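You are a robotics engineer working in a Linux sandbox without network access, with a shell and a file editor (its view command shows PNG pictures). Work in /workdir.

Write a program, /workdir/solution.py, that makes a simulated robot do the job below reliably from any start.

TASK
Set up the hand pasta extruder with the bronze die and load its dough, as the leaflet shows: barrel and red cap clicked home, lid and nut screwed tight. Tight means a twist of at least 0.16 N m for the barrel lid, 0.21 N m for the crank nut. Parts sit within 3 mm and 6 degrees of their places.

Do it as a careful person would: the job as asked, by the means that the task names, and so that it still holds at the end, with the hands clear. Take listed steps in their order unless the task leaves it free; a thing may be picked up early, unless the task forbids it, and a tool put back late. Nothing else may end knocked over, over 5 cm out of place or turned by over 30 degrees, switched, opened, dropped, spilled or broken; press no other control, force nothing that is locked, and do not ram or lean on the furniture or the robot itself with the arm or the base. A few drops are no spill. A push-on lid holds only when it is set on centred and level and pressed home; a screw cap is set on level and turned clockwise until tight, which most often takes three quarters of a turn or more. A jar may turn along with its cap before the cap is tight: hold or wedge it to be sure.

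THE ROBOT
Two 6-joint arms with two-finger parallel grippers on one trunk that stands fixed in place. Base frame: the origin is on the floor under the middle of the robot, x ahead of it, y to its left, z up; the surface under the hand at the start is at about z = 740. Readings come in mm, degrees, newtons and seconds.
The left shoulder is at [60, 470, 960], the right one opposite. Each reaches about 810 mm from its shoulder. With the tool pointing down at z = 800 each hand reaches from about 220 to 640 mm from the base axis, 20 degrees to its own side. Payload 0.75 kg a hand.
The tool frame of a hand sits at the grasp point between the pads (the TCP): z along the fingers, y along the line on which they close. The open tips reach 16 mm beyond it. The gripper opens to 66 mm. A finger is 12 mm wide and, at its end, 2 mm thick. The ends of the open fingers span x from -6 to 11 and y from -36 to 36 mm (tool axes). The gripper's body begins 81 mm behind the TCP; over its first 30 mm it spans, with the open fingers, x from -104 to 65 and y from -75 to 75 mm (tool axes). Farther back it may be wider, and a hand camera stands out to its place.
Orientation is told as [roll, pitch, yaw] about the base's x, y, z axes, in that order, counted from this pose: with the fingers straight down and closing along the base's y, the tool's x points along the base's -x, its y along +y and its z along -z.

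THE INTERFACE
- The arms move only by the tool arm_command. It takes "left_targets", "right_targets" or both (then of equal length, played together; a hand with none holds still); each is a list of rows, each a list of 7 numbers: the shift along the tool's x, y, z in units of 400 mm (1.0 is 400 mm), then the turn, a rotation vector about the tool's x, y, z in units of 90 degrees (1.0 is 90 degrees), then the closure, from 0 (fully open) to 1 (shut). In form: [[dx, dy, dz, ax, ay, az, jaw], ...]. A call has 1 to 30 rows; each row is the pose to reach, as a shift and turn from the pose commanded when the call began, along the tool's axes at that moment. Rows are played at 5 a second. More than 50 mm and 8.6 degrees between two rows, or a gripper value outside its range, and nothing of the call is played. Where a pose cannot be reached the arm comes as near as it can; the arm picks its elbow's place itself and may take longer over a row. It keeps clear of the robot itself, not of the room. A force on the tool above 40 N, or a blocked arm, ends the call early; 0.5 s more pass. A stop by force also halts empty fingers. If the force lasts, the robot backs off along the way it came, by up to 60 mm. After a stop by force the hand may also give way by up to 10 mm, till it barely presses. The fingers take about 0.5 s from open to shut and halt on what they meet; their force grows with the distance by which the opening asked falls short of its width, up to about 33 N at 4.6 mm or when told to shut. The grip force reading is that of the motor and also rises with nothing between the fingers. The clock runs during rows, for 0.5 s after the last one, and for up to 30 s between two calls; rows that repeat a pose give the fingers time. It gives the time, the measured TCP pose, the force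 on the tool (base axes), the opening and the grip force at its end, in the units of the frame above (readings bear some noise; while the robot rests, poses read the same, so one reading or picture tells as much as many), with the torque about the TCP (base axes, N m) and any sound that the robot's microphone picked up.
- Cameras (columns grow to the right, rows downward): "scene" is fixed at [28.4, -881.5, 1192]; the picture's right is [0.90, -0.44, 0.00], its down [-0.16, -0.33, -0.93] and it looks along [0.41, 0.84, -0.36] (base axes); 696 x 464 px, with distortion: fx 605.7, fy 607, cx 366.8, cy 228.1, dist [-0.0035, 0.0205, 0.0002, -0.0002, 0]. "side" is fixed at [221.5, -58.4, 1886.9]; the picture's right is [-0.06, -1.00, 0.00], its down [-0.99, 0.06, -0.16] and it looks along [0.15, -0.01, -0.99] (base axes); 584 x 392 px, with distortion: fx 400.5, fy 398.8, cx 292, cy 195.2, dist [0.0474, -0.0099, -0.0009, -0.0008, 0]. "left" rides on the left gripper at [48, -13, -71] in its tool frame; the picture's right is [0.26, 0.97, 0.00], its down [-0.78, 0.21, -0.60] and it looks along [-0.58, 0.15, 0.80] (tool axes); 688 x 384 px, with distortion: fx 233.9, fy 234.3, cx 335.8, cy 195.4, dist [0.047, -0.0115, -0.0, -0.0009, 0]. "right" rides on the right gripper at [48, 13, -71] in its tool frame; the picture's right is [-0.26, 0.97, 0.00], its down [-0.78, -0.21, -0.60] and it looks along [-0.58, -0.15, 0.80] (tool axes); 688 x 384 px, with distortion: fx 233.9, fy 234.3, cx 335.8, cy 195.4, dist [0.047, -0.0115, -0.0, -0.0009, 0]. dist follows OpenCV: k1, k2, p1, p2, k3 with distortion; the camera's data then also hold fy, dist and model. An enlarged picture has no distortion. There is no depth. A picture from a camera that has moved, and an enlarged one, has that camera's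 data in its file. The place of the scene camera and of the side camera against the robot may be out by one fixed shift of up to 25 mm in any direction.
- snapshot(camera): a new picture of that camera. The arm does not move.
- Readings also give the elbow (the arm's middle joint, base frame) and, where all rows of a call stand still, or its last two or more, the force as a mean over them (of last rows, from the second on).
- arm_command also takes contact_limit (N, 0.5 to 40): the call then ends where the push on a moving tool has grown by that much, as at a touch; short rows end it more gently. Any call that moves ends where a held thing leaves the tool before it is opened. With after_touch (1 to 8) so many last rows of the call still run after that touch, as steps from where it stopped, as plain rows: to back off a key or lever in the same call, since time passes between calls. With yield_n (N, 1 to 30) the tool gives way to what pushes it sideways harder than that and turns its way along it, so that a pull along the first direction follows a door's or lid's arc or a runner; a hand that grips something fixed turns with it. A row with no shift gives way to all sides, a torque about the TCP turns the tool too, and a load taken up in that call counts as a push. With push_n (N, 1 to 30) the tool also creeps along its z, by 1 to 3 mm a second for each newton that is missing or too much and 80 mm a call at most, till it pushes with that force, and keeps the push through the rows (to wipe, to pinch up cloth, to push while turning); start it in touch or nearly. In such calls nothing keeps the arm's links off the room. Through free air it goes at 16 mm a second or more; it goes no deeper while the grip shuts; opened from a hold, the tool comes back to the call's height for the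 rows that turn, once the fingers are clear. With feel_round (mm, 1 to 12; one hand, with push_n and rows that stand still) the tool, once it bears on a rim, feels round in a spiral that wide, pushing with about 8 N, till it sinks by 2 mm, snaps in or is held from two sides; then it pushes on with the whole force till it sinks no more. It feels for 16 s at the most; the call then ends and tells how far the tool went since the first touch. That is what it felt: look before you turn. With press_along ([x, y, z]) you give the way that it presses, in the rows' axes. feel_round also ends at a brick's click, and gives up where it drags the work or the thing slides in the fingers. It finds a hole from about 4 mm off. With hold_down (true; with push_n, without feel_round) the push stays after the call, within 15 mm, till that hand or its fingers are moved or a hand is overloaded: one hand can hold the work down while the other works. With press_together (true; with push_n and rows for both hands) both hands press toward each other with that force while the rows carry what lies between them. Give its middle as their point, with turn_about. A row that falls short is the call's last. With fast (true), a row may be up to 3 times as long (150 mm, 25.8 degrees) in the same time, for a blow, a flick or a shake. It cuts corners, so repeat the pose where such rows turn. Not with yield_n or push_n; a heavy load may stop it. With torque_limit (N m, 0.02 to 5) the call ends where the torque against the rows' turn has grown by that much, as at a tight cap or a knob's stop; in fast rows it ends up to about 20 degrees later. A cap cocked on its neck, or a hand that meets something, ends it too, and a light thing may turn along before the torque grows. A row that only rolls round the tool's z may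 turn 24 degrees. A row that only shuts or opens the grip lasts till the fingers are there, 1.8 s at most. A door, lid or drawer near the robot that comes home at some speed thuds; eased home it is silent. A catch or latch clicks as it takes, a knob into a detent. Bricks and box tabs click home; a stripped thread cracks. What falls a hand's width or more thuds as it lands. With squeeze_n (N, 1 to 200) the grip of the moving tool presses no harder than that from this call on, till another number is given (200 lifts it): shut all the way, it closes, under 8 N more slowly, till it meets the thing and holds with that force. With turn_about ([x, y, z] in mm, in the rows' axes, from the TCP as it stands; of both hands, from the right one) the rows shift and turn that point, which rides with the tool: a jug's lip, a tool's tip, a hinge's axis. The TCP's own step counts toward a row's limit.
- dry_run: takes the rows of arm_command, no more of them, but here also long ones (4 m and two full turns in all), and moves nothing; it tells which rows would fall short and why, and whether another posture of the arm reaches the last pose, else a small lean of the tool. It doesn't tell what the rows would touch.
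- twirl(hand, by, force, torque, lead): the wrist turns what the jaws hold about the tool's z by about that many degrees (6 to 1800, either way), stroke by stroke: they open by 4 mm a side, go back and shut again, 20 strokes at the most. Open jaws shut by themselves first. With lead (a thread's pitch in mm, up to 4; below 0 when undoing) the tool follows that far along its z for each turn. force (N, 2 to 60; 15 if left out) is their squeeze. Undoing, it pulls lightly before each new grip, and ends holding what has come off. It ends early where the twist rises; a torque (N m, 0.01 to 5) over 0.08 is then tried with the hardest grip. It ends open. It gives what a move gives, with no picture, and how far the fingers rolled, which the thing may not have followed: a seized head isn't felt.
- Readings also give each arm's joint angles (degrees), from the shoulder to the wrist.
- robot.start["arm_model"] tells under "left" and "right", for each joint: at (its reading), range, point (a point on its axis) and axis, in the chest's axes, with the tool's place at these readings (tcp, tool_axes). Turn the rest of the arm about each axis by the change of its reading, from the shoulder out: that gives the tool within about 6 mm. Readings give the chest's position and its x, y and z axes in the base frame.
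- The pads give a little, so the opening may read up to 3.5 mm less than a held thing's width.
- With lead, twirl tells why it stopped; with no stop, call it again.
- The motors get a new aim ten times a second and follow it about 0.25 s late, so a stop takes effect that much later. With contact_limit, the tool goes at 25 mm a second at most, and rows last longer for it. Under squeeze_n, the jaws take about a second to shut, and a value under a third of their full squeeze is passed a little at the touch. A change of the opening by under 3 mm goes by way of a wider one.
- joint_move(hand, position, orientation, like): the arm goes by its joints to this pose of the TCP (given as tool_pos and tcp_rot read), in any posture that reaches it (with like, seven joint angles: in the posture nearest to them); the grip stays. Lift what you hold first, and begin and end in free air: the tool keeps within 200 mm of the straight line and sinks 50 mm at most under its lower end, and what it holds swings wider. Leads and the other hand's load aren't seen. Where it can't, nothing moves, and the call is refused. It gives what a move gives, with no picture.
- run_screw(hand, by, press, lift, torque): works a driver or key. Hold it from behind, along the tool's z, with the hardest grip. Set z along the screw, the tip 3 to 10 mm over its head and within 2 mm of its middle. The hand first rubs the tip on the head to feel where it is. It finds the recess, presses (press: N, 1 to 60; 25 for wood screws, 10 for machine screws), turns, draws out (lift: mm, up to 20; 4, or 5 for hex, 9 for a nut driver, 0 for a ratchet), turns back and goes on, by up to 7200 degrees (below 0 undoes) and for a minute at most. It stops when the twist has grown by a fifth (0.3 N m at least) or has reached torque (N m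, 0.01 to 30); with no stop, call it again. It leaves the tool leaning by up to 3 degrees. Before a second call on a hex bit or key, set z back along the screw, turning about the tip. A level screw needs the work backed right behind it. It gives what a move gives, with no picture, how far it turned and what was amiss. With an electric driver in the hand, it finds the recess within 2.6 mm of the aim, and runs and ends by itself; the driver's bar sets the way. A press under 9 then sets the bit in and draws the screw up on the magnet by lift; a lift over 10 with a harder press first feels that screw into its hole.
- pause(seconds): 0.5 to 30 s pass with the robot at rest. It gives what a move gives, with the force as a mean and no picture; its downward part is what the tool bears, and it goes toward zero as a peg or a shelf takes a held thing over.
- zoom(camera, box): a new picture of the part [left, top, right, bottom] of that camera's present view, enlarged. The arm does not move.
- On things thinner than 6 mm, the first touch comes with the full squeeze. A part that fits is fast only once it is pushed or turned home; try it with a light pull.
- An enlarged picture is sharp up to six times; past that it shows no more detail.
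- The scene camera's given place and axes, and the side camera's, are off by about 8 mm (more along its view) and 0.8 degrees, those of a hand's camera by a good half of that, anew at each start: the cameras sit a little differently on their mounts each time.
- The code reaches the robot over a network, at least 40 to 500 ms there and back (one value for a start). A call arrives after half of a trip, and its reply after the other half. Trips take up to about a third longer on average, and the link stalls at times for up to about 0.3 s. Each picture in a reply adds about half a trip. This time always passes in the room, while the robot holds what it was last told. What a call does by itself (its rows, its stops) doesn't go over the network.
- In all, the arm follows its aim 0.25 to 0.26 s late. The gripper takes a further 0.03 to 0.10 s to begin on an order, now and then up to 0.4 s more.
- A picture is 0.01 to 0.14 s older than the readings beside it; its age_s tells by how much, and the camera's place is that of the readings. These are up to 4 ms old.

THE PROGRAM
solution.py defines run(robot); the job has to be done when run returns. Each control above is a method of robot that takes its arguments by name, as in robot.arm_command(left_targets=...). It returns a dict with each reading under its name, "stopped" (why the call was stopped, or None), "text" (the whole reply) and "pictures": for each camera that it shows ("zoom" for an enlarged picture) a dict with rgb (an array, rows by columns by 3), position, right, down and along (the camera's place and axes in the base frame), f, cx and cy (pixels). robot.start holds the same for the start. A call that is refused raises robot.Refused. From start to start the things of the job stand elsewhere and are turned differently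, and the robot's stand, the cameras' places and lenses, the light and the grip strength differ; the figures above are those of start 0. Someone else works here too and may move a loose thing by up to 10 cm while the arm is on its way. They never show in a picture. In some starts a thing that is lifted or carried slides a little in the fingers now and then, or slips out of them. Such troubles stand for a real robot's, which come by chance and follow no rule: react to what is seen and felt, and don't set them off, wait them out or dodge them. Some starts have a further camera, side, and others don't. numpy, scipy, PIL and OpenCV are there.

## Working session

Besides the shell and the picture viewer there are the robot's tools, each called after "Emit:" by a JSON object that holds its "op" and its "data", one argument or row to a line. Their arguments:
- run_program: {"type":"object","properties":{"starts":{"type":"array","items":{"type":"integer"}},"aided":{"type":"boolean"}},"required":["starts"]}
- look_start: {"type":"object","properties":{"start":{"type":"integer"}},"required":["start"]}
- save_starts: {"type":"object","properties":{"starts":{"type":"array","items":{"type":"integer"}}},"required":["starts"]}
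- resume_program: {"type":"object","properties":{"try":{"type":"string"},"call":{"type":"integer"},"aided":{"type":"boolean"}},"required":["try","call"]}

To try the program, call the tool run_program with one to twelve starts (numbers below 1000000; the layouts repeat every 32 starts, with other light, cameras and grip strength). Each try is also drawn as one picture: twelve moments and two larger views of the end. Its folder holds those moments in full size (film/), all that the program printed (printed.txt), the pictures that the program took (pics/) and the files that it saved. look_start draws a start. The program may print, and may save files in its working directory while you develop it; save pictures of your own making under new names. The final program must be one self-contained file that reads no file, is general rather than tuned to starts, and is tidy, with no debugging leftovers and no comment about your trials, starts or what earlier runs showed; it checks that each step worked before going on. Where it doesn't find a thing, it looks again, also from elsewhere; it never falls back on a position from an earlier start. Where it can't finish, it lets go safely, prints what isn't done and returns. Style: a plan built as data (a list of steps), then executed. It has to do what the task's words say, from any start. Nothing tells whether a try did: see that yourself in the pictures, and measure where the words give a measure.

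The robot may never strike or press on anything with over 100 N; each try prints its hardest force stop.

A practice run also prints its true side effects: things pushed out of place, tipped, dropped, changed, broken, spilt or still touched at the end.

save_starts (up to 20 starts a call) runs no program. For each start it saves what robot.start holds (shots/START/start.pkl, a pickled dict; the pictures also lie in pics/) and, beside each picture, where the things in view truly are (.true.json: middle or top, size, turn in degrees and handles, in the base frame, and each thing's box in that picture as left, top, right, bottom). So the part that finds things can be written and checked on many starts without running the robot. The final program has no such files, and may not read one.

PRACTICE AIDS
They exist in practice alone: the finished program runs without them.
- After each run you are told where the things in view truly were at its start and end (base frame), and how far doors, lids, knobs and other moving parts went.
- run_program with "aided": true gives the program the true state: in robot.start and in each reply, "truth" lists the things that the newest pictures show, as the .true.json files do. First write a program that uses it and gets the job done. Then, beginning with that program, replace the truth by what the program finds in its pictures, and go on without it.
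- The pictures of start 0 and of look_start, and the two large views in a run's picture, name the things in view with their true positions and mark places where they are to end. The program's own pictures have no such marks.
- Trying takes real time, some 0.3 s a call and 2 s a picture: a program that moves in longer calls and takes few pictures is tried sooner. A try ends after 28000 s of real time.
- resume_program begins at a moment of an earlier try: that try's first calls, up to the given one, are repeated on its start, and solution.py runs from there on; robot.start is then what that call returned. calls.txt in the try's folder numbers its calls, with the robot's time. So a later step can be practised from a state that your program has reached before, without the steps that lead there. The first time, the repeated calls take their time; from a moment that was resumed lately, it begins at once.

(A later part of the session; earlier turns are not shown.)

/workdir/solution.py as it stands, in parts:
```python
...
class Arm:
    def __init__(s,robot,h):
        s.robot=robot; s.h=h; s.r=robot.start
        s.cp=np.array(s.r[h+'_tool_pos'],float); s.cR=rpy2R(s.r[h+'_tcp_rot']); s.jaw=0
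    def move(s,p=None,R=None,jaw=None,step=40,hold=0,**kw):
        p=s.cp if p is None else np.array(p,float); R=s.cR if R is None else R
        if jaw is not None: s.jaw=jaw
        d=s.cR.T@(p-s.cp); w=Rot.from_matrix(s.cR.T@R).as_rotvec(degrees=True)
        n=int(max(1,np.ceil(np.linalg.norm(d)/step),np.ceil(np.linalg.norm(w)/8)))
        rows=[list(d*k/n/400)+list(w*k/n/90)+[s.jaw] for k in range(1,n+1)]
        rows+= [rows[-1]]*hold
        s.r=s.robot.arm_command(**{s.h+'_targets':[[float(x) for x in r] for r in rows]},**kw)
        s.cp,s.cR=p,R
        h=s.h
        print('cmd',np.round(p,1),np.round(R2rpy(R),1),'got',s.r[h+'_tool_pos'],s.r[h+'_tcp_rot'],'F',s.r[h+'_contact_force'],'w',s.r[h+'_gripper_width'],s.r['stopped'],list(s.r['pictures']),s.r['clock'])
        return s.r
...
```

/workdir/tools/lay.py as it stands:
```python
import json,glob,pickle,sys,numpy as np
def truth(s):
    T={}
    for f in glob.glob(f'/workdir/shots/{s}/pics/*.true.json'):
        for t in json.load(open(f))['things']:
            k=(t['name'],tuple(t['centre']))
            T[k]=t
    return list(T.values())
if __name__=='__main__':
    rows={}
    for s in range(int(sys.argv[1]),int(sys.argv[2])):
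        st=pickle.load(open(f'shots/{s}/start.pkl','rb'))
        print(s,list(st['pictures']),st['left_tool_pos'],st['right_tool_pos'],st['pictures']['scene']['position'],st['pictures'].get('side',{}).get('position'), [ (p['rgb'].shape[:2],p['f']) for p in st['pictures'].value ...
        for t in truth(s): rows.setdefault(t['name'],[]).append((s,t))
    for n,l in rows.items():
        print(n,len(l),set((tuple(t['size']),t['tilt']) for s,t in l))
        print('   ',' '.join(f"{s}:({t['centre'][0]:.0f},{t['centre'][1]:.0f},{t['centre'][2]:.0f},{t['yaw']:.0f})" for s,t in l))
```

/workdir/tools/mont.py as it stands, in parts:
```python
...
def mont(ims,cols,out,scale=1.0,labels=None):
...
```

View /workdir/view/a.png

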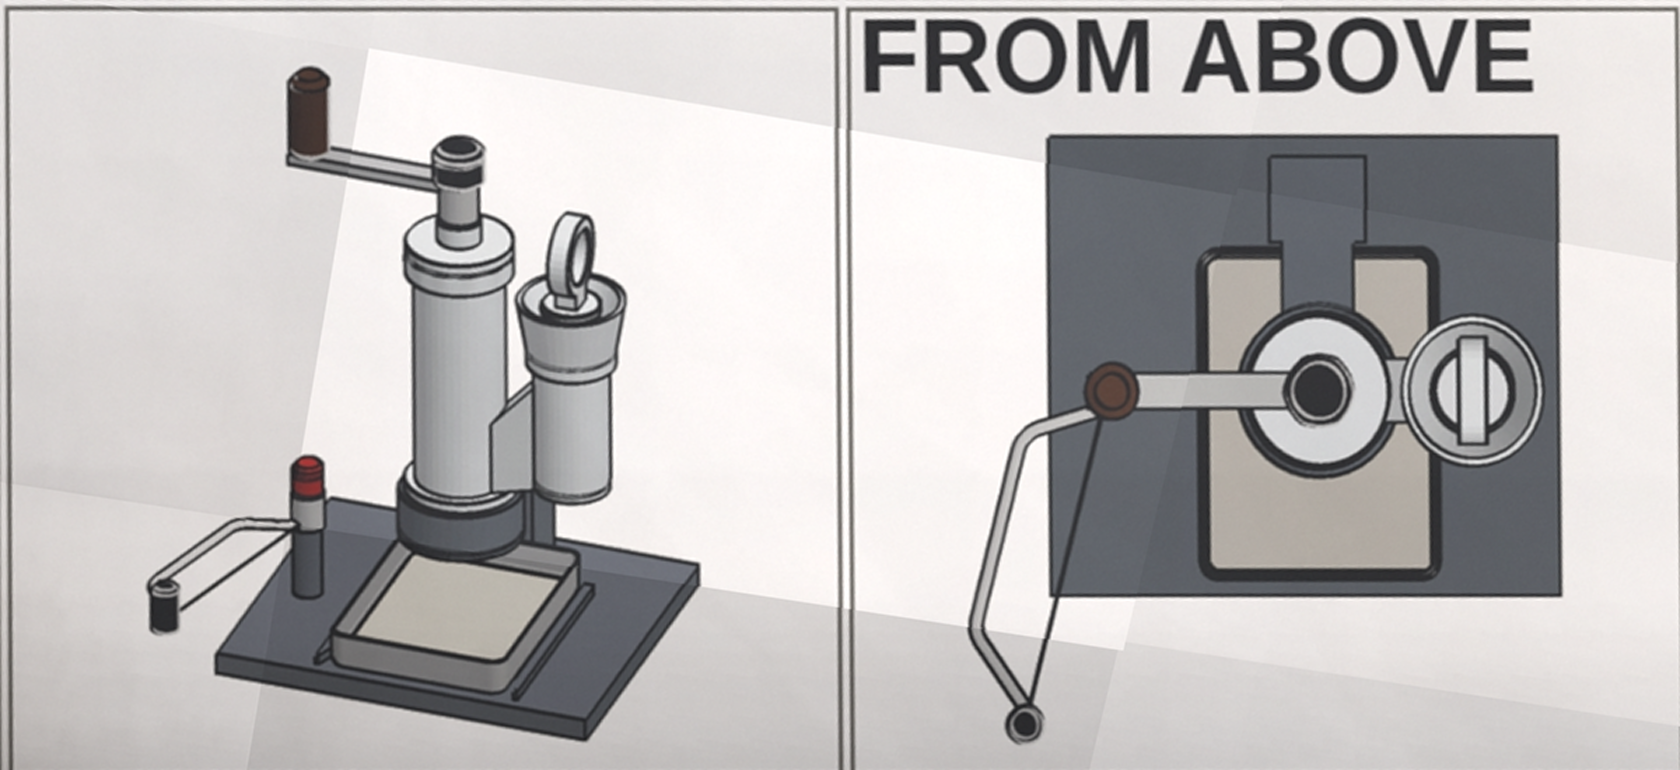

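View /workdir/view/b.png

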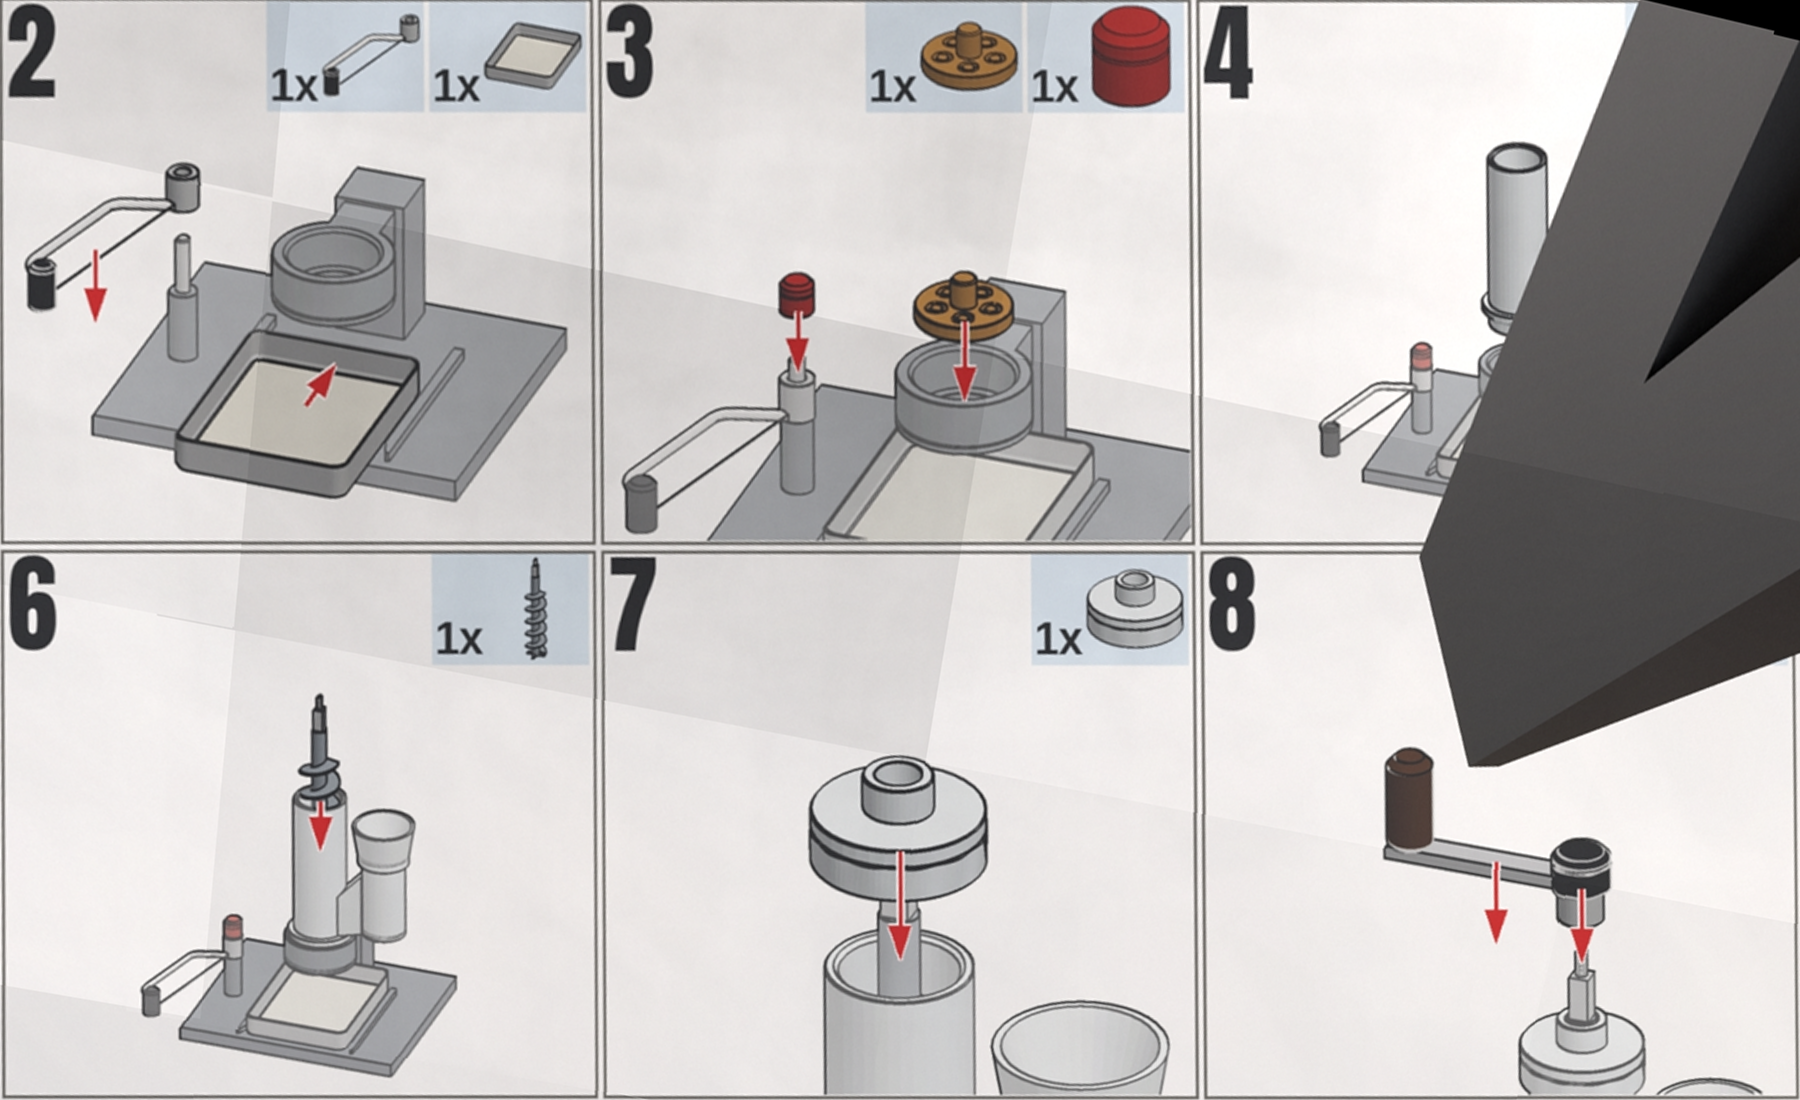

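```bash
cd /workdir
cat > src/kin0.py <<'EOF'
import numpy as np, cv2, time, pickle
from scipy.spatial.transform import Rotation as Rot
R0=np.diag([-1.,1,-1])
def rot(ax,deg):
    T=np.eye(4); v=np.eye(3)['xyz'.index(ax)]; T[:3,:3]=Rot.from_rotvec(v*deg,degrees=True).as_matrix(); return T
def tr(x,y,z):
    T=np.eye(4); T[:3,3]=x,y,z; return T
def read(r,h):
    T=tr(*r[h+'_tool_pos']); T[:3,:3]=Rot.from_euler('xyz',r[h+'_tcp_rot'],degrees=True).as_matrix()@R0; return T
SH={'left':(60,470,960),'right':(60,-470,960)}
def joints(r,h):
    q=np.array(r[h+'_joint angles'])[[0,1,3,4,5,6]]
    return q*([-1,1,1,-1,1,-1] if h=='left' else 1)
def fk(h,a,all=False):
    F=[tr(*SH[h])@rot('z',a[0])]
    F.append(F[-1]@rot('y',a[1])); F.append(F[-1]@tr(59.55,0,300)@rot('y',a[2])); F.append(F[-1]@tr(0,0,300)@rot('z',a[3]))
    F.append(F[-1]@rot('y',a[4])); F.append(F[-1]@rot('z',a[5])@tr(0,0,199.7))
    return F if all else F[-1]
def jac(h,a):
    F=fk(h,a,True); J=np.zeros((6,6))
    for i,k in enumerate([2,1,1,2,1,2]):
        ax=F[i][:3,k]; J[:3,i]=np.cross(ax,F[-1][:3,3]-F[i][:3,3]); J[3:,i]=ax
    return J
def ik(h,T):
    w=T[:3,3]-199.7*T[:3,2]-SH[h]; a0=np.degrees(np.arctan2(w[1],w[0])); r=np.hypot(*w[:2]); d=np.linalg.norm(w); L=np.hypot(59.55,300); off=np.degrees(np.arctan2(59.55,300))
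    if d>L+300: return None
    u=np.degrees(np.arctan2(r,w[2])-np.arccos((L*L+d*d-9e4)/(2*L*d))); e=180-np.degrees(np.arccos((L*L+9e4-d*d)/(600*L)))
    a1=u-off; a2=e+off
    M=(rot('z',a0)@rot('y',a1+a2))[:3,:3].T@T[:3,:3]
    return np.array([a0,a1,a2,np.degrees(np.arctan2(M[1,2],M[0,2])),np.degrees(np.arccos(M[2,2])),np.degrees(np.arctan2(M[2,1],-M[2,0]))])
def tool(p,az=0,tilt=0,spin=0): return tr(*p)@rot('z',az)@rot('y',180-tilt)@rot('z',spin)
LOG=[]
class Arm:
    def __init__(s,robot,h):
        s.robot=robot; s.h=h; s.r=robot.start; s.C=read(s.r,h); s.jaw=0
    def move(s,T=None,jaw=None,step=40,hold=0,tag='',**kw):
        T=s.C if T is None else T
        if jaw is not None: s.jaw=jaw
        D=np.linalg.inv(s.C)@T; d=D[:3,3]; w=Rot.from_matrix(D[:3,:3]).as_rotvec(degrees=True)
        n=int(max(1,np.ceil(np.linalg.norm(d)/step),np.ceil(np.linalg.norm(w)/8)))
        rows=[list(d*k/n/400)+list(w*k/n/90)+[s.jaw] for k in range(1,n+1)]
        rows+= [rows[-1]]*hold
        s.r=r=s.robot.arm_command(**{s.h+'_targets':[[float(x) for x in r] for r in rows]},**kw)
        s.C=T; s.show(tag)
    def pause(s,t):
        s.r=s.robot.pause(seconds=t); s.show('pause')
    def show(s,tag):
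        h=s.h; r=s.r; M=read(r,h); qc=ik(h,s.C); q=ik(h,M); J=jac(h,q)
        tau=J.T@np.r_[np.array(r[h+'_contact_force'])/1000,r[h+'_torque']]
        LOG.append((h,tag,s.C,{k:v for k,v in r.items() if k not in('text','truth')}))
        np.set_printoptions(suppress=True,linewidth=250)
        print(f"{r['clock']:6.1f}",h[0],tag,np.round(s.C[:3,3],1),'err',np.round(M[:3,3]-s.C[:3,3],1),'dq',np.round(q-qc,2),'tau',np.round(tau,2),'F',r[h+'_contact_force'],r['stopped'] or '')
EOF
cat src/kin0.py > solution.py; cat >> solution.py <<'EOF'
def proj(c,p):
    d=np.array(p)-c['position']; z=d@c['along']; return c['cx']+c['f']*(d@c['right'])/z, c['cy']+c['f']*(d@c['down'])/z, c['f']/z
def run(robot):
    L=Arm(robot,'left'); R=Arm(robot,'right')
    print(joints(robot.start,'left'),ik('left',L.C),joints(robot.start,'right'),ik('right',R.C))
    R.move(tool([480,0,930],48,35)); R.pause(.5);R.pause(1);R.pause(2);R.pause(4)
    for ax in range(3):
        for s in [1]*6+[-1]*8:
            R.move(tr(*np.eye(3)[ax]*s*1.5)@R.C,tag='s')
    R.move(tool([350,-350,900],0,0)); R.pause(.5);R.pause(1);R.pause(2);R.pause(4)
    R.move(tool([350,-350,1000],0,0)); R.pause(.5);R.pause(1);R.pause(2);R.pause(4)
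    pickle.dump(LOG,open('log.pkl','wb'))
EOF
```

```text
(no output)
```

Emit:
{"op": "run_program", "data": {
  "starts": [0]
}}

```text
start 0: the program ran to its end; ended at 69 s after 57 calls; force stops 0; side effects: none; picture: runs/005_start0/film.png
truly, at the start (base frame, mm): small floured pan middle [315.0, 118.0, 750.0], turned -175.0 degrees; swing wire arm middle [401.0, 437.0, 751.0], turned 90.0 degrees; bronze rigatoni die middle [390.0, -184.0, 751.0], turned -165.0 degrees; hopper funnel middle [523.0, 204.0, 758.0], turned -82.0 degrees; feed auger middle [610.0, -134.0, 834.0], turned 101.0 degrees; extruder crank middle [293.0, -325.0, 751.0], turned -83.0 degrees; firm dough ball middle [590.0, 276.0, 754.0], turned -146.0 degrees; firm dough ball middle [431.0, 226.0, 754.0], turned -3.0 degrees; loop pusher middle [449.0, 318.0, 786.0], turned 86.0 degrees; post cap middle [273.0, -41.0, 748.0], turned -165.0 degrees; extruder barrel middle [562.0, -469.0, 815.0], turned 85.0 degrees; barrel lid middle [629.0, 41.0, 755.0], turned 176.0 degrees; crank nut middle [389.0, -353.0, 749.0], turned -50.0 degrees; steel spaghetti die middle [306.0, -115.0, 751.0], turned -90.0 degrees; extruder stand middle [481.0, 6.0, 785.0], turned -90.0 degrees; dough board middle [521.0, 315.0, 744.0], turned -90.0 degrees
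truly, at the end (base frame, mm): small floured pan middle [315.0, 118.0, 750.0], turned -175.0 degrees; swing wire arm middle [401.0, 437.0, 751.0], turned 90.0 degrees; bronze rigatoni die middle [390.0, -184.0, 751.0], turned -165.0 degrees; hopper funnel middle [523.0, 204.0, 758.0], turned -82.0 degrees; feed auger middle [610.0, -134.0, 834.0], turned 101.0 degrees; extruder crank middle [293.0, -325.0, 751.0], turned -83.0 degrees; firm dough ball middle [590.0, 276.0, 754.0], turned -146.0 degrees; firm dough ball middle [431.0, 226.0, 754.0], turned -3.0 degrees; loop pusher middle [449.0, 318.0, 786.0], turned 86.0 degrees; post cap middle [273.0, -41.0, 748.0], turned -165.0 degrees; extruder barrel middle [562.0, -469.0, 815.0], turned 85.0 degrees; barrel lid middle [629.0, 41.0, 755.0], turned 176.0 degrees; crank nut middle [389.0, -353.0, 749.0], turned -50.0 degrees; drying block middle [531.0, -275.0, 750.0], turned -90.0 degrees; steel spaghetti die middle [306.0, -115.0, 751.0], turned -90.0 degrees; extruder stand middle [481.0, 6.0, 785.0], turned -90.0 degrees
 s [477.   -3.  934.5] err [ -2.8   0.6 -12.8] dq [ 0.24  1.23 -0.26 -0.07  0.63  0.59] tau [ 0.18  1.01  0.13  0.07 -0.14  0.04] F [1.4, 2.1, -1.6] 
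  42.1 r s [477.  -3. 933.] err [ -2.    1.4 -10.9] dq [ 0.24  1.21 -0.49 -0.07  0.58  0.59] tau [ 0.2   0.06 -1.02  0.05 -0.73  0.01] F [3.0, 3.9, -0.3] 
  42.9 r s [477.   -3.  931.5] err [-1.6  1.8 -8.9] dq [ 0.23  1.12 -0.65 -0.07  0.63  0.58] tau [-0.06 -0.06 -1.57  0.03 -1.07  0.06] F [4.7, 5.3, -0.2] 
  43.7 r s [477.  -3. 930.] err [-1.6  1.9 -7. ] dq [ 0.24  0.98 -0.73 -0.08  0.76  0.59] tau [ 0.35  0.16 -0.6   0.1  -0.43  0.02] F [1.8, 2.9, -0.3] 
  44.5 r s [477.   -3.  928.5] err [-1.4  2.  -5.7] dq [ 0.23  0.85 -0.68 -0.08  0.64  0.58] tau [-0.19  0.04 -1.06 -0.02 -0.75  0.03] F [3.5, 3.6, -0.3] 
  45.3 r s [477.  -3. 927.] err [-1.3  1.8 -4.8] dq [ 0.21  0.78 -0.74 -0.06  0.76  0.55] tau [-0.51  0.04 -0.79 -0.06 -0.55  0.03] F [3.1, 2.3, -0.2] 
  47.9 r  [ 350. -350.  900.] err [ 0.5  5.2 -4.2] dq [ 0.27  0.91 -0.18  1.06 -0.66 -0.7 ] tau [-0.11 -0.04 -1.23 -0.11 -0.84 -0.06] F [3.7, 1.0, -0.9] 
  49.0 r pause [ 350. -350.  900.] err [-0.1  4.7 -4.2] dq [ 0.24  0.92 -0.19  1.04 -0.44 -0.72] tau [-0.08 -0.09 -1.47 -0.08 -0.95 -0.04] F [4.2, 1.4, -0.8] 
  50.6 r pause [ 350. -350.  900.] err [-0.3  4.6 -4.2] dq [ 0.24  0.88 -0.14  1.04 -0.45 -0.72] tau [ 0.03  0.2  -1.15 -0.07 -0.87 -0.08] F [3.9, 1.5, -1.6] 
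  53.2 r pause [ 350. -350.  900.] err [-0.6  4.4 -4.2] dq [ 0.23  0.82 -0.06  1.04 -0.46 -0.73] tau [-0.04  0.12 -0.97 -0.07 -0.69 -0.04] F [3.2, 1.1, -1.1] 
  57.8 r pause [ 350. -350.  900.] err [-1.3  4.1 -4.3] dq [ 0.23  0.7   0.11  1.04 -0.52 -0.74] tau [-0.03  0.09 -0.89 -0.09 -0.64 -0.04] F [2.9, 1.0, -1.0] 
  58.9 r  [ 350. -350. 1000.] err [-3.4  2.7 -9.2] dq [ 0.03  0.65  1.12  1.07 -0.79 -0.62] tau [ 0.16  0.65  0.53  0.13 -0.1   0.01] F [0.0, 0.6, -2.2] 
  60.0 r pause [ 350. -350. 1000.] err [-3.7  2.4 -8.1] dq [ 0.03  0.61  0.95  1.02 -0.45 -0.6 ] tau [ 0.32  0.39  0.37  0.2  -0.06 -0.04] F [-0.4, 0.8, -1.5] 
  61.6 r pause [ 350. -350. 1000.] err [-3.4  2.4 -7.7] dq [-0.02  0.56  0.92  1.07 -0.5  -0.67] tau [ 0.14  0.95  0.67  0.07 -0.16 -0.03] F [0.5, 0.6, -3.0] 
  64.2 r pause [ 350. -350. 1000.] err [-3.   2.1 -7.3] dq [-0.1   0.59  0.81  1.07 -0.42 -0.74] tau [ 0.14  0.76  0.45  0.14 -0.22 -0.01] F [0.6, 0.7, -2.5] 
  68.8 r pause [ 350. -350. 1000.] err [-2.9  2.  -6.4] dq [-0.08  0.44  0.79  0.99 -0.43 -0.7 ] tau [ 0.22  0.58  0.39  0.13 -0.1  -0.01] F [0.2, 0.8, -1.8]
```

```bash
cd /workdir; d=$(ls -d runs/* | tail -1); head -52 $d/printed.txt | sed 's/  */ /g'
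```

```text
[-50.4 9.9 71.3 -0.1 100. -50.2] [-5.04734458e+01 9.90295378e+00 7.13412206e+01 -4.06105726e-02
 9.99592964e+01 -5.02737658e+01] [60. 11.7 70.6 0. 99. 59.7] [ 6.00175833e+01 1.16786007e+01 7.06558851e+01 -3.70777966e-02
 9.89179557e+01 5.97064760e+01]
 2.2 r [480. 0. 930.] err [-2.7 -1.5 -0.6] dq [ 0.13 -0.14 0.01 -0.15 1.03 0.71] tau [0.44 0.43 1.81 0.1 1.25 0.02] F [-5.1, -4.6, -0.2] 
 3.3 r pause [480. 0. 930.] err [-1.8 -0.2 -1.1] dq [ 0.15 0.13 -0.28 -0.17 0.85 0.75] tau [0.07 0.54 1.81 0.07 1.21 0.05] F [-4.5, -4.8, -0.4] 
 4.9 r pause [480. 0. 930.] err [-1.6 -0. -0.9] dq [ 0.15 0.18 -0.41 -0.17 0.93 0.74] tau [ 0.24 -0.11 1.35 0.05 1.06 0.02] F [-4.6, -4.5, 0.6] 
 7.4 r pause [480. 0. 930.] err [-1.3 0.2 -0.8] dq [ 0.14 0.2 -0.43 -0.17 0.83 0.73] tau [0.36 0.14 1.35 0.1 1. 0.02] F [-4.2, -3.8, 0.2] 
 12.0 r pause [480. 0. 930.] err [-1. 0.1 -0.5] dq [ 0.1 0.21 -0.5 -0.14 0.9 0.68] tau [-0.32 -0.11 0.72 -0. 0.58 0.09] F [-2.1, -2.9, 0.4] 
 12.8 r s [481.5 0. 930. ] err [-2.6 0.2 -0.5] dq [ 0.22 -0.01 -0.12 -0.16 0.73 0.71] tau [0.47 0.11 0.76 0.14 0.53 0.05] F [-2.7, -1.8, 0.0] 
 13.6 r s [483. 0. 930.] err [-3.7 0.8 -0.8] dq [ 0.34 -0.06 0.02 -0.17 0.63 0.74] tau [-0.25 0.79 2.05 -0.04 1.24 0.04] F [-4.6, -5.6, -1.0] 
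 14.4 r s [484.5 0. 930. ] err [-4.1 1.4 -1.1] dq [ 0.41 -0.05 0.12 -0.24 0.44 0.85] tau [0.45 0.65 1.84 0.12 1.13 0.03] F [-5.0, -4.5, -0.8] 
 15.2 r s [486. 0. 930.] err [-4.9 0.8 -1.1] dq [ 0.43 -0.27 0.5 -0.26 0.27 0.88] tau [0.38 0.82 2.01 0.1 1.23 0.04] F [-5.1, -4.7, -1.0] 
 16.0 r s [487.5 0. 930. ] err [-3.9 1. -0.9] dq [ 0.36 -0.1 0.17 -0.2 0.43 0.78] tau [0.55 0.93 2.17 0.15 1.3 0.05] F [-5.7, -4.9, -1.2] 
 16.8 r s [489. 0. 930.] err [-4.1 0.3 -0.6] dq [ 0.33 -0.27 0.4 -0.18 0.36 0.73] tau [ 0.5 0.21 1.56 0.11 1.07 -0. ] F [-5.1, -4.5, -0.1] 
 17.5 r s [487.5 0. 930. ] err [-2.5 0.4 -0.5] dq [ 0.21 -0.02 -0.07 -0.07 0.58 0.55] tau [0.15 0.42 1.8 0.06 1.19 0.04] F [-5.1, -5.2, -0.4] 
 18.3 r s [486. 0. 930.] err [-0.9 0.4 -0.5] dq [ 0.08 0.22 -0.49 0.04 0.77 0.36] tau [0.02 0.3 1.33 0.04 0.91 0.03] F [-3.6, -3.9, -0.2] 
 19.1 r s [484.5 0. 930. ] err [ 0.7 0.3 -0.5] dq [-0.05 0.44 -0.89 0.08 0.94 0.15] tau [-0.32 -0.65 -0.45 -0.09 -0.11 -0.04] F [0.6, -0.2, 1.1] 
 20.0 r s [483. 0. 930.] err [ 1.5 -0.1 -2.6] dq [-0.13 0.61 -0.77 0.09 0.66 -0. ] tau [ 0.3 -0.75 -1.13 0.04 -0.59 -0.04] F [1.8, 2.6, 1.1] 
 20.8 r s [481.5 0. 930. ] err [ 3.1 -0.3 -2.7] dq [-0.21 0.81 -1.11 -0.07 0.8 0.13] tau [-0.03 -0.65 -1.24 0.01 -0.73 0.01] F [2.6, 2.8, 0.8] 
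 21.6 r s [480. 0. 930.] err [ 2.2 -0.8 -6.5] dq [-0.22 1.01 -0.88 0.09 0.76 0.01] tau [ 0.01 -0.45 -1.49 -0.02 -0.92 -0.02] F [3.8, 4.2, 0.5] 
 22.4 r s [478.5 0. 930. ] err [ 2. -1. -9.2] dq [-0.22 1.21 -0.76 0.09 0.65 0. ] tau [-0.68 -0.51 -1.68 -0.18 -1.01 -0.07] F [5.2, 4.0, 0.6] 
 23.2 r s [477. 0. 930.] err [ 1.8 -1.1 -11.5] dq [-0.21 1.45 -0.85 0.1 0.8 0.01] tau [-0.25 -0.18 -1.93 -0.05 -1.29 -0.03] F [6.0, 6.0, -0.1] 
 23.9 r s [477. 1.5 930. ] err [ 1.2 -2.3 -11.6] dq [-0.23 1.17 -0.34 0.03 0.57 0.13] tau [-0.17 1.19 -0.07 -0.06 -0.41 -0.02] F [2.7, 2.6, -2.2] 
 24.7 r s [477. 3. 930.] err [ -0.1 -3.1 -11.3] dq [-0.18 0.89 0.06 -0. 0.55 0.2 ] tau [-0.51 0.94 1.31 -0.11 0.64 -0.02] F [-1.6, -3.1, -1.4] 
 25.5 r s [477. 4.5 930. ] err [ 0.2 -3.5 -9.5] dq [-0.23 0.66 0.19 0.04 0.45 0.12] tau [-0.39 1.24 1.6 -0.08 0.79 -0.03] F [-2.0, -3.3, -1.8] 
 26.3 r s [477. 6. 930.] err [ 1.1 -3.4 -5. ] dq [-0.3 0.39 -0.11 0.09 0.71 0.02] tau [-0.25 0.97 1.76 -0.12 0.99 -0.07] F [-3.2, -4.3, -1.3] 
 27.1 r s [477. 7.5 930. ] err [ 0.9 -3.3 -3.2] dq [-0.27 0.18 0. 0.07 0.62 0.06] tau [-0.35 1.13 1.87 -0.09 1.05 -0.02] F [-3.1, -4.4, -1.5] 
 27.9 r s [477. 9. 930.] err [ 0.8 -3.2 -1.4] dq [-0.27 -0.03 0.09 0.15 0.54 -0.09] tau [ 0.26 0.72 1.99 0.06 1.22 -0.01] F [-5.1, -5.2, -0.9] 
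 28.7 r s [477. 7.5 930. ] err [ 0.9 -1.6 -1.3] dq [-0.17 0.25 -0.43 0.06 0.77 0.06] tau [-0.31 0.7 1.58 -0.1 0.94 -0.05] F [-3.1, -4.4, -0.9] 
 29.5 r s [477. 6. 930.] err [ 1.1 0.3 -1. ] dq [-0.04 0.47 -0.8 -0.05 0.73 0.24] tau [ 0.16 -0.85 -0.95 0.03 -0.39 -0.01] F [1.2, 1.7, 1.4] 
 30.3 r s [477. 4.5 930. ] err [ 0.9 1.6 -1.6] dq [ 0.07 0.69 -1.07 -0.14 0.78 0.41] tau [ 0.29 -0.34 -0.9 0.01 -0.52 -0.04] F [1.9, 2.8, 0.5] 
 31.1 r s [477. 3. 930.] err [-0.3 2.3 -3.9] dq [ 0.2 0.91 -1.13 -0.18 0.92 0.63] tau [ 0.85 -0.29 -1.26 0.2 -0.8 0.05] F [2.3, 4.8, 0.3] 
 31.9 r s [477. 1.5 930. ] err [-1.5 2.8 -7.3] dq [ 0.32 1.16 -1.02 -0.21 0.86 0.84] tau [-0.1 -0.32 -1.67 -0.04 -1.09 0.02] F [4.6, 5.1, 0.2] 
 32.6 r s [477. 0. 930.] err [-2.2 3.4 -9.9] dq [ 0.4 1.41 -1.02 -0.2 0.81 0.81] tau [ 0.59 0.16 -1.32 0.15 -0.95 0.03] F [3.7, 5.7, -0.5] 
 33.4 r s [477. -1.5 930. ] err [ -1.9 2.4 -13.3] dq [ 0.3 1.64 -0.87 -0.11 0.73 0.67] tau [ 0.18 -0.41 -2.22 0.05 -1.47 0.03] F [5.7, 7.0, 0.1] 
 34.2 r s [477. -3. 930.] err [ -2.2 2.2 -13.9] dq [ 0.31 1.6 -0.67 -0.13 0.57 0.69] tau [ 0.01 0.15 -1.7 -0.03 -1.22 -0.03] F [5.5, 6.2, -0.7] 
 35.0 r s [477. -3. 931.5] err [ -2.4 2.2 -13.4] dq [ 0.33 1.48 -0.52 -0.15 0.44 0.72] tau [-0.41 0.39 -1.67 -0.07 -1.31 0.02] F [6.2, 6.1, -1.2] 
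 35.8 r s [477. -3. 933.] err [ -2.5 1.7 -14.8] dq [ 0.3 1.52 -0.34 -0.12 0.33 0.68] tau [ 0.58 0.87 -0.86 0.15 -0.9 0.05] F [3.4, 5.4, -1.9] 
 36.6 r s [477. -3. 934.5] err [ -2.9 0.8 -16.7] dq [ 0.27 1.58 -0.18 -0.08 0.41 0.62] tau [ 0.39 1.6 0.18 0.14 -0.36 0.03] F [2.0, 3.2, -2.9] 
 37.4 r s [477. -3. 936.] err [ -3.4 0.6 -17.4] dq [ 0.29 1.56 -0.05 -0.1 0.39 0.66] tau [ 0.05 0.74 -0.4 0.04 -0.53 0.03] F [2.5, 3.0, -1.5] 
 38.2 r s [477. -3. 937.5] err [ -3.5 -0.1 -17.9] dq [ 0.25 1.55 -0.02 -0.06 0.57 0.59] tau [0.45 1.02 0.8 0.17 0.24 0.05] F [-1.1, -0.1, -1.7] 
 39.0 r s [477. -3. 939.] err [ -3.5 -0.1 -19. ] dq [ 0.25 1.61 0.1 -0.06 0.39 0.6 ] tau [-0.21 1.14 0.48 -0.05 -0.02 0.02] F [0.9, 0.6, -2.0] 
 39.7 r s [477. -3. 937.5] err [ -3.6 -0.3 -17.1] dq [ 0.24 1.46 -0.01 -0.06 0.65 0.58] tau [-0.01 1.3 0.23 0.03 -0.19 0.04] F [1.8, 2.1, -2.2] 
 40.5 r s [477. -3. 936.] err [ -3.3 0.1 -15.1] dq [ 0.25 1.36 -0.15 -0.06 0.69 0.59] tau [ 0.36 0.51 -0.79 0.11 -0.67 0.03] F [3.0, 4.3, -1.0] 
 41.3 r s [477. -3. 934.5] err [ -2.8 0.6 -12.8] dq [ 0.24 1.23 -0.26 -0.07 0.63 0.59] tau [ 0.18 1.01 0.13 0.07 -0.14 0.04] F [1.4, 2.1, -1.6] 
 42.1 r s [477. -3. 933.] err [ -2. 1.4 -10.9] dq [ 0.24 1.21 -0.49 -0.07 0.58 0.59] tau [ 0.2 0.06 -1.02 0.05 -0.73 0.01] F [3.0, 3.9, -0.3] 
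 42.9 r s [477. -3. 931.5] err [-1.6 1.8 -8.9] dq [ 0.23 1.12 -0.65 -0.07 0.63 0.58] tau [-0.06 -0.06 -1.57 0.03 -1.07 0.06] F [4.7, 5.3, -0.2] 
 43.7 r s [477. -3. 930.] err [-1.6 1.9 -7. ] dq [ 0.24 0.98 -0.73 -0.08 0.76 0.59] tau [ 0.35 0.16 -0.6 0.1 -0.43 0.02] F [1.8, 2.9, -0.3] 
 44.5 r s [477. -3. 928.5] err [-1.4 2. -5.7] dq [ 0.23 0.85 -0.68 -0.08 0.64 0.58] tau [-0.19 0.04 -1.06 -0.02 -0.75 0.03] F [3.5, 3.6, -0.3] 
 45.3 r s [477. -3. 927.] err [-1.3 1.8 -4.8] dq [ 0.21 0.78 -0.74 -0.06 0.76 0.55] tau [-0.51 0.04 -0.79 -0.06 -0.55 0.03] F [3.1, 2.3, -0.2] 
 47.9 r [ 350. -350. 900.] err [ 0.5 5.2 -4.2] dq [ 0.27 0.91 -0.18 1.06 -0.66 -0.7 ] tau [-0.11 -0.04 -1.23 -0.11 -0.84 -0.06] F [3.7, 1.0, -0.9] 
 49.0 r pause [ 350. -350. 900.] err [-0.1 4.7 -4.2] dq [ 0.24 0.92 -0.19 1.04 -0.44 -0.72] tau [-0.08 -0.09 -1.47 -0.08 -0.95 -0.04] F [4.2, 1.4, -0.8] 
```

```bash
cd /workdir && cat >> src/kin0.py <<'EOF'
def jm(robot,h,T):
    e=Rot.from_matrix(T[:3,:3]@R0.T).as_euler('xyz',degrees=True)
    return robot.joint_move(hand=h,position=[float(x) for x in T[:3,3]],orientation=[float(x) for x in e])
class JArm:
    def __init__(s,robot,h): s.robot=robot; s.h=h; s.jaw=0
    def sync(s,T,tag='sync'):
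        s.r=jm(s.robot,s.h,T); s.c=ik(s.h,T); s.log(tag)
    def play(s,Q,tag='',**kw):
        Ci=np.linalg.inv(fk(s.h,s.c)); rows=[]
        for q in Q:
            D=Ci@fk(s.h,q); rows.append([float(x) for x in [*D[:3,3]/400,*Rot.from_matrix(D[:3,:3]).as_rotvec(degrees=True)/90,s.jaw]])
        s.r=s.robot.arm_command(**{s.h+'_targets':rows},**kw); s.c=np.array(Q[-1]); s.log(tag)
    def log(s,tag):
        s.q=ik(s.h,read(s.r,s.h)); LOG.append((s.h,tag,s.c.copy(),s.q,{k:v for k,v in s.r.items() if k not in('text','truth')}))
def proj(c,p):
    d=np.array(p)-c['position']; z=d@c['along']; x=(d@c['right'])/z; y=(d@c['down'])/z; r2=x*x+y*y; k=1+c['dist'][0]*r2+c['dist'][1]*r2*r2
    return c['cx']+c['f']*x*k, c['cy']+c['fy']*y*k, c['f']/z
def zoomon(robot,cam,c,p,rad):
    u,v,s=proj(c,p); H,W=c['rgb'].shape[:2]; r=rad*s
    b=[max(0,u-r),max(0,v-r),min(W,u+r),min(H,v+r)]
    if b[2]-b[0]<5 or b[3]-b[1]<5 or s<0: return None
    return robot.zoom(camera=cam,box=[int(round(x)) for x in b])['pictures']['zoom']
EOF
cat src/kin0.py > solution.py; cat >> solution.py <<'EOF'
def run(robot):
    L=JArm(robot,'left'); R=JArm(robot,'right')
    truth=robot.start['truth']
    L.sync(tool([200,560,1050],30,0)); R.sync(tool([200,-560,1050],-30,0))
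    P={}
    for cam in ('scene','side'):
        c=robot.snapshot(camera=cam)['pictures'][cam]; P[cam,'all']=c
        for t in truth:
            P[cam,t['name']]=zoomon(robot,cam,c,t['centre'],max(t['size'])*0.55+22)
    pickle.dump((truth,P),open('parts.pkl','wb'))
    for k,T in enumerate([tool([350,-350,1000],20,0),tool([480,0,1000],48,45)]):
        R.sync(T); c0=R.c.copy()
        for x in list(np.arange(.2,2.01,.2))+list(np.arange(1.8,-2.01,-.2))+list(np.arange(-1.8,1.01,.2)):
            R.play([c0+x],tag=f'tri{k}')
    pickle.dump(LOG,open('log.pkl','wb'))
EOF
```

```text
(no output)
```

Emit:
{"op": "run_program", "data": {
  "starts": [2,15],
  "aided": true
}}

```text
start 2: the program ran to its end; ended at 89 s after 128 calls; force stops 0; side effects: none; picture: runs/006_start2/film.png
truly, at the start (base frame, mm): small floured pan middle [348.0, 285.0, 750.0], turned -85.0 degrees; swing wire arm middle [348.0, 537.0, 751.0], turned 21.0 degrees; bronze rigatoni die middle [310.0, -129.0, 751.0], turned 92.0 degrees; hopper funnel middle [574.0, 291.0, 758.0], turned -11.0 degrees; feed auger middle [517.0, -45.0, 834.0], turned -23.0 degrees; extruder crank middle [401.0, -144.0, 751.0], turned -93.0 degrees; firm dough ball middle [446.0, 383.0, 754.0], turned 76.0 degrees; firm dough ball middle [674.0, 394.0, 754.0], turned -126.0 degrees; loop pusher middle [279.0, 422.0, 786.0], turned 153.0 degrees; post cap middle [501.0, 260.0, 748.0], turned 165.0 degrees; extruder barrel middle [482.0, -298.0, 815.0], turned 90.0 degrees; barrel lid middle [320.0, 163.0, 755.0], turned 158.0 degrees; crank nut middle [292.0, -214.0, 749.0], turned 46.0 degrees; steel spaghetti die middle [306.0, -15.0, 751.0], turned -90.0 degrees; extruder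 stand middle [481.0, 106.0, 785.0], turned -90.0 degrees; dough board middle [521.0, 415.0, 744.0], turned -90.0 degrees
truly, at the end (base frame, mm): small floured pan middle [348.0, 285.0, 750.0], turned -85.0 degrees; swing wire arm middle [348.0, 537.0, 751.0], turned 21.0 degrees; bronze rigatoni die middle [310.0, -129.0, 751.0], turned 92.0 degrees; hopper funnel middle [574.0, 291.0, 758.0], turned -11.0 degrees; feed auger middle [517.0, -45.0, 834.0], turned -23.0 degrees; extruder crank middle [401.0, -144.0, 751.0], turned -93.0 degrees; firm dough ball middle [446.0, 383.0, 754.0], turned 76.0 degrees; firm dough ball middle [674.0, 394.0, 754.0], turned -126.0 degrees; loop pusher middle [279.0, 422.0, 786.0], turned 153.0 degrees; post cap middle [501.0, 260.0, 748.0], turned 165.0 degrees; extruder barrel middle [482.0, -298.0, 815.0], turned 90.0 degrees; barrel lid middle [320.0, 163.0, 755.0], turned 158.0 degrees; crank nut middle [292.0, -214.0, 749.0], turned 46.0 degrees; extruder stand middle [481.0, 106.0, 785.0], turned -90.0 degrees; steel spaghetti die middle [306.0, -15.0, 751.0], turned -90.0 degrees; drying block middle [525.0, -197.0, 750.0], turned -98.0 degrees

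start 15: the program ran to its end; ended at 93 s after 128 calls; force stops 0; side effects: none; picture: runs/006_start15/film.png
truly, at the start (base frame, mm): small floured pan middle [367.0, 431.0, 750.0], turned -77.0 degrees; swing wire arm middle [443.0, 544.0, 751.0], turned 5.0 degrees; bronze rigatoni die middle [346.0, 89.0, 751.0], turned 174.0 degrees; hopper funnel middle [575.0, 280.0, 758.0], turned 65.0 degrees; feed auger middle [622.0, -56.0, 834.0], turned -5.0 degrees; extruder crank middle [419.0, -152.0, 751.0], turned -73.0 degrees; firm dough ball middle [377.0, 249.0, 754.0], turned -8.0 degrees; firm dough ball middle [495.0, 370.0, 754.0], turned -170.0 degrees; loop pusher middle [651.0, 415.0, 786.0], turned -126.0 degrees; post cap middle [521.0, -40.0, 748.0], turned 81.0 degrees; extruder barrel middle [554.0, -255.0, 821.0], turned -92.0 degrees; barrel lid middle [318.0, -116.0, 755.0], turned 101.0 degrees; crank nut middle [653.0, -238.0, 749.0], turned -76.0 degrees; steel spaghetti die middle [356.0, -15.0, 751.0], turned -90.0 degrees; dough board middle [571.0, 415.0, 744.0], turned -90.0 degrees; drying block middle [556.0, -184.0, 750.0], turned -92.0 degrees
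truly, at the end (base frame, mm): small floured pan middle [367.0, 431.0, 750.0], turned -77.0 degrees; swing wire arm middle [443.0, 544.0, 751.0], turned 5.0 degrees; bronze rigatoni die middle [346.0, 89.0, 751.0], turned 174.0 degrees; hopper funnel middle [575.0, 280.0, 758.0], turned 65.0 degrees; feed auger middle [622.0, -56.0, 834.0], turned -5.0 degrees; extruder crank middle [419.0, -152.0, 751.0], turned -73.0 degrees; firm dough ball middle [377.0, 249.0, 754.0], turned -8.0 degrees; firm dough ball middle [495.0, 370.0, 754.0], turned -170.0 degrees; loop pusher middle [651.0, 415.0, 786.0], turned -126.0 degrees; post cap middle [521.0, -40.0, 748.0], turned 81.0 degrees; extruder barrel middle [554.0, -255.0, 821.0], turned -92.0 degrees; barrel lid middle [318.0, -116.0, 755.0], turned 101.0 degrees; crank nut middle [653.0, -238.0, 749.0], turned -76.0 degrees; extruder stand middle [531.0, 106.0, 785.0], turned -90.0 degrees; steel spaghetti die middle [356.0, -15.0, 751.0], turned -90.0 degrees; drying block middle [556.0, -184.0, 750.0], turned -92.0 degrees
```

```bash
cd /workdir; ls runs; cat > tools/plot.py <<'EOF'
import cv2,numpy as np
COL=[(255,0,0),(0,140,0),(0,0,255),(200,0,200),(0,160,200),(0,0,0),(160,160,0)]
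def plot(series,title='',w=300,h=240,lines=True):
    im=np.full((h,w,3),255,np.uint8)
    X=np.concatenate([s[0] for s in series]);Y=np.concatenate([s[1] for s in series])
    x0,x1,y0,y1=X.min(),X.max()+1e-9,Y.min(),Y.max()+1e-9
    f=lambda x,y:(int(35+(x-x0)/(x1-x0)*(w-45)),int(h-20-(y-y0)/(y1-y0)*(h-40)))
    for y in np.linspace(y0,y1,5):
        cv2.line(im,f(x0,y),f(x1,y),(220,220,220)); cv2.putText(im,f'{y:.2f}',(0,f(x0,y)[1]),0,.33,(0,0,0))
    for x in np.linspace(x0,x1,4): cv2.putText(im,f'{x:.1f}',(f(x,y0)[0]-15,h-4),0,.33,(0,0,0))
    for k,(x,y) in enumerate(series):
        p=[f(a,b) for a,b in zip(x,y)]
        if lines: cv2.polylines(im,[np.int32(p)],False,COL[k%7],1,cv2.LINE_AA)
        for q in p: cv2.circle(im,q,1 if lines else 2,COL[k%7],-1)
    cv2.putText(im,title,(40,12),0,.4,(0,0,0)); return im
EOF
python3 - <<'EOF'
import sys,glob,pickle,numpy as np; sys.path.insert(0,'/workdir/tools')
from plot import plot; from mont import mont
ims=[]
for d in sorted(glob.glob('/workdir/runs/*'))[-2:]:
    L=pickle.load(open(d+'/log.pkl','rb'))
    for j in range(6):
        S=[]
        for k in range(2):
            l=[x for x in L if x[1]==f'tri{k}']; c=np.array([x[2][j] for x in l]); q=np.array([x[3][j] for x in l]); c0=c[0]-.2
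            S.append((c-c0,q-c))
        ims.append(plot(S,f'j{j}'))
mont(ims,6,'/workdir/view/a.png')
EOF
```

```text
001_start0
003_start5
004_start5
005_start0
006_start15
006_start2
```

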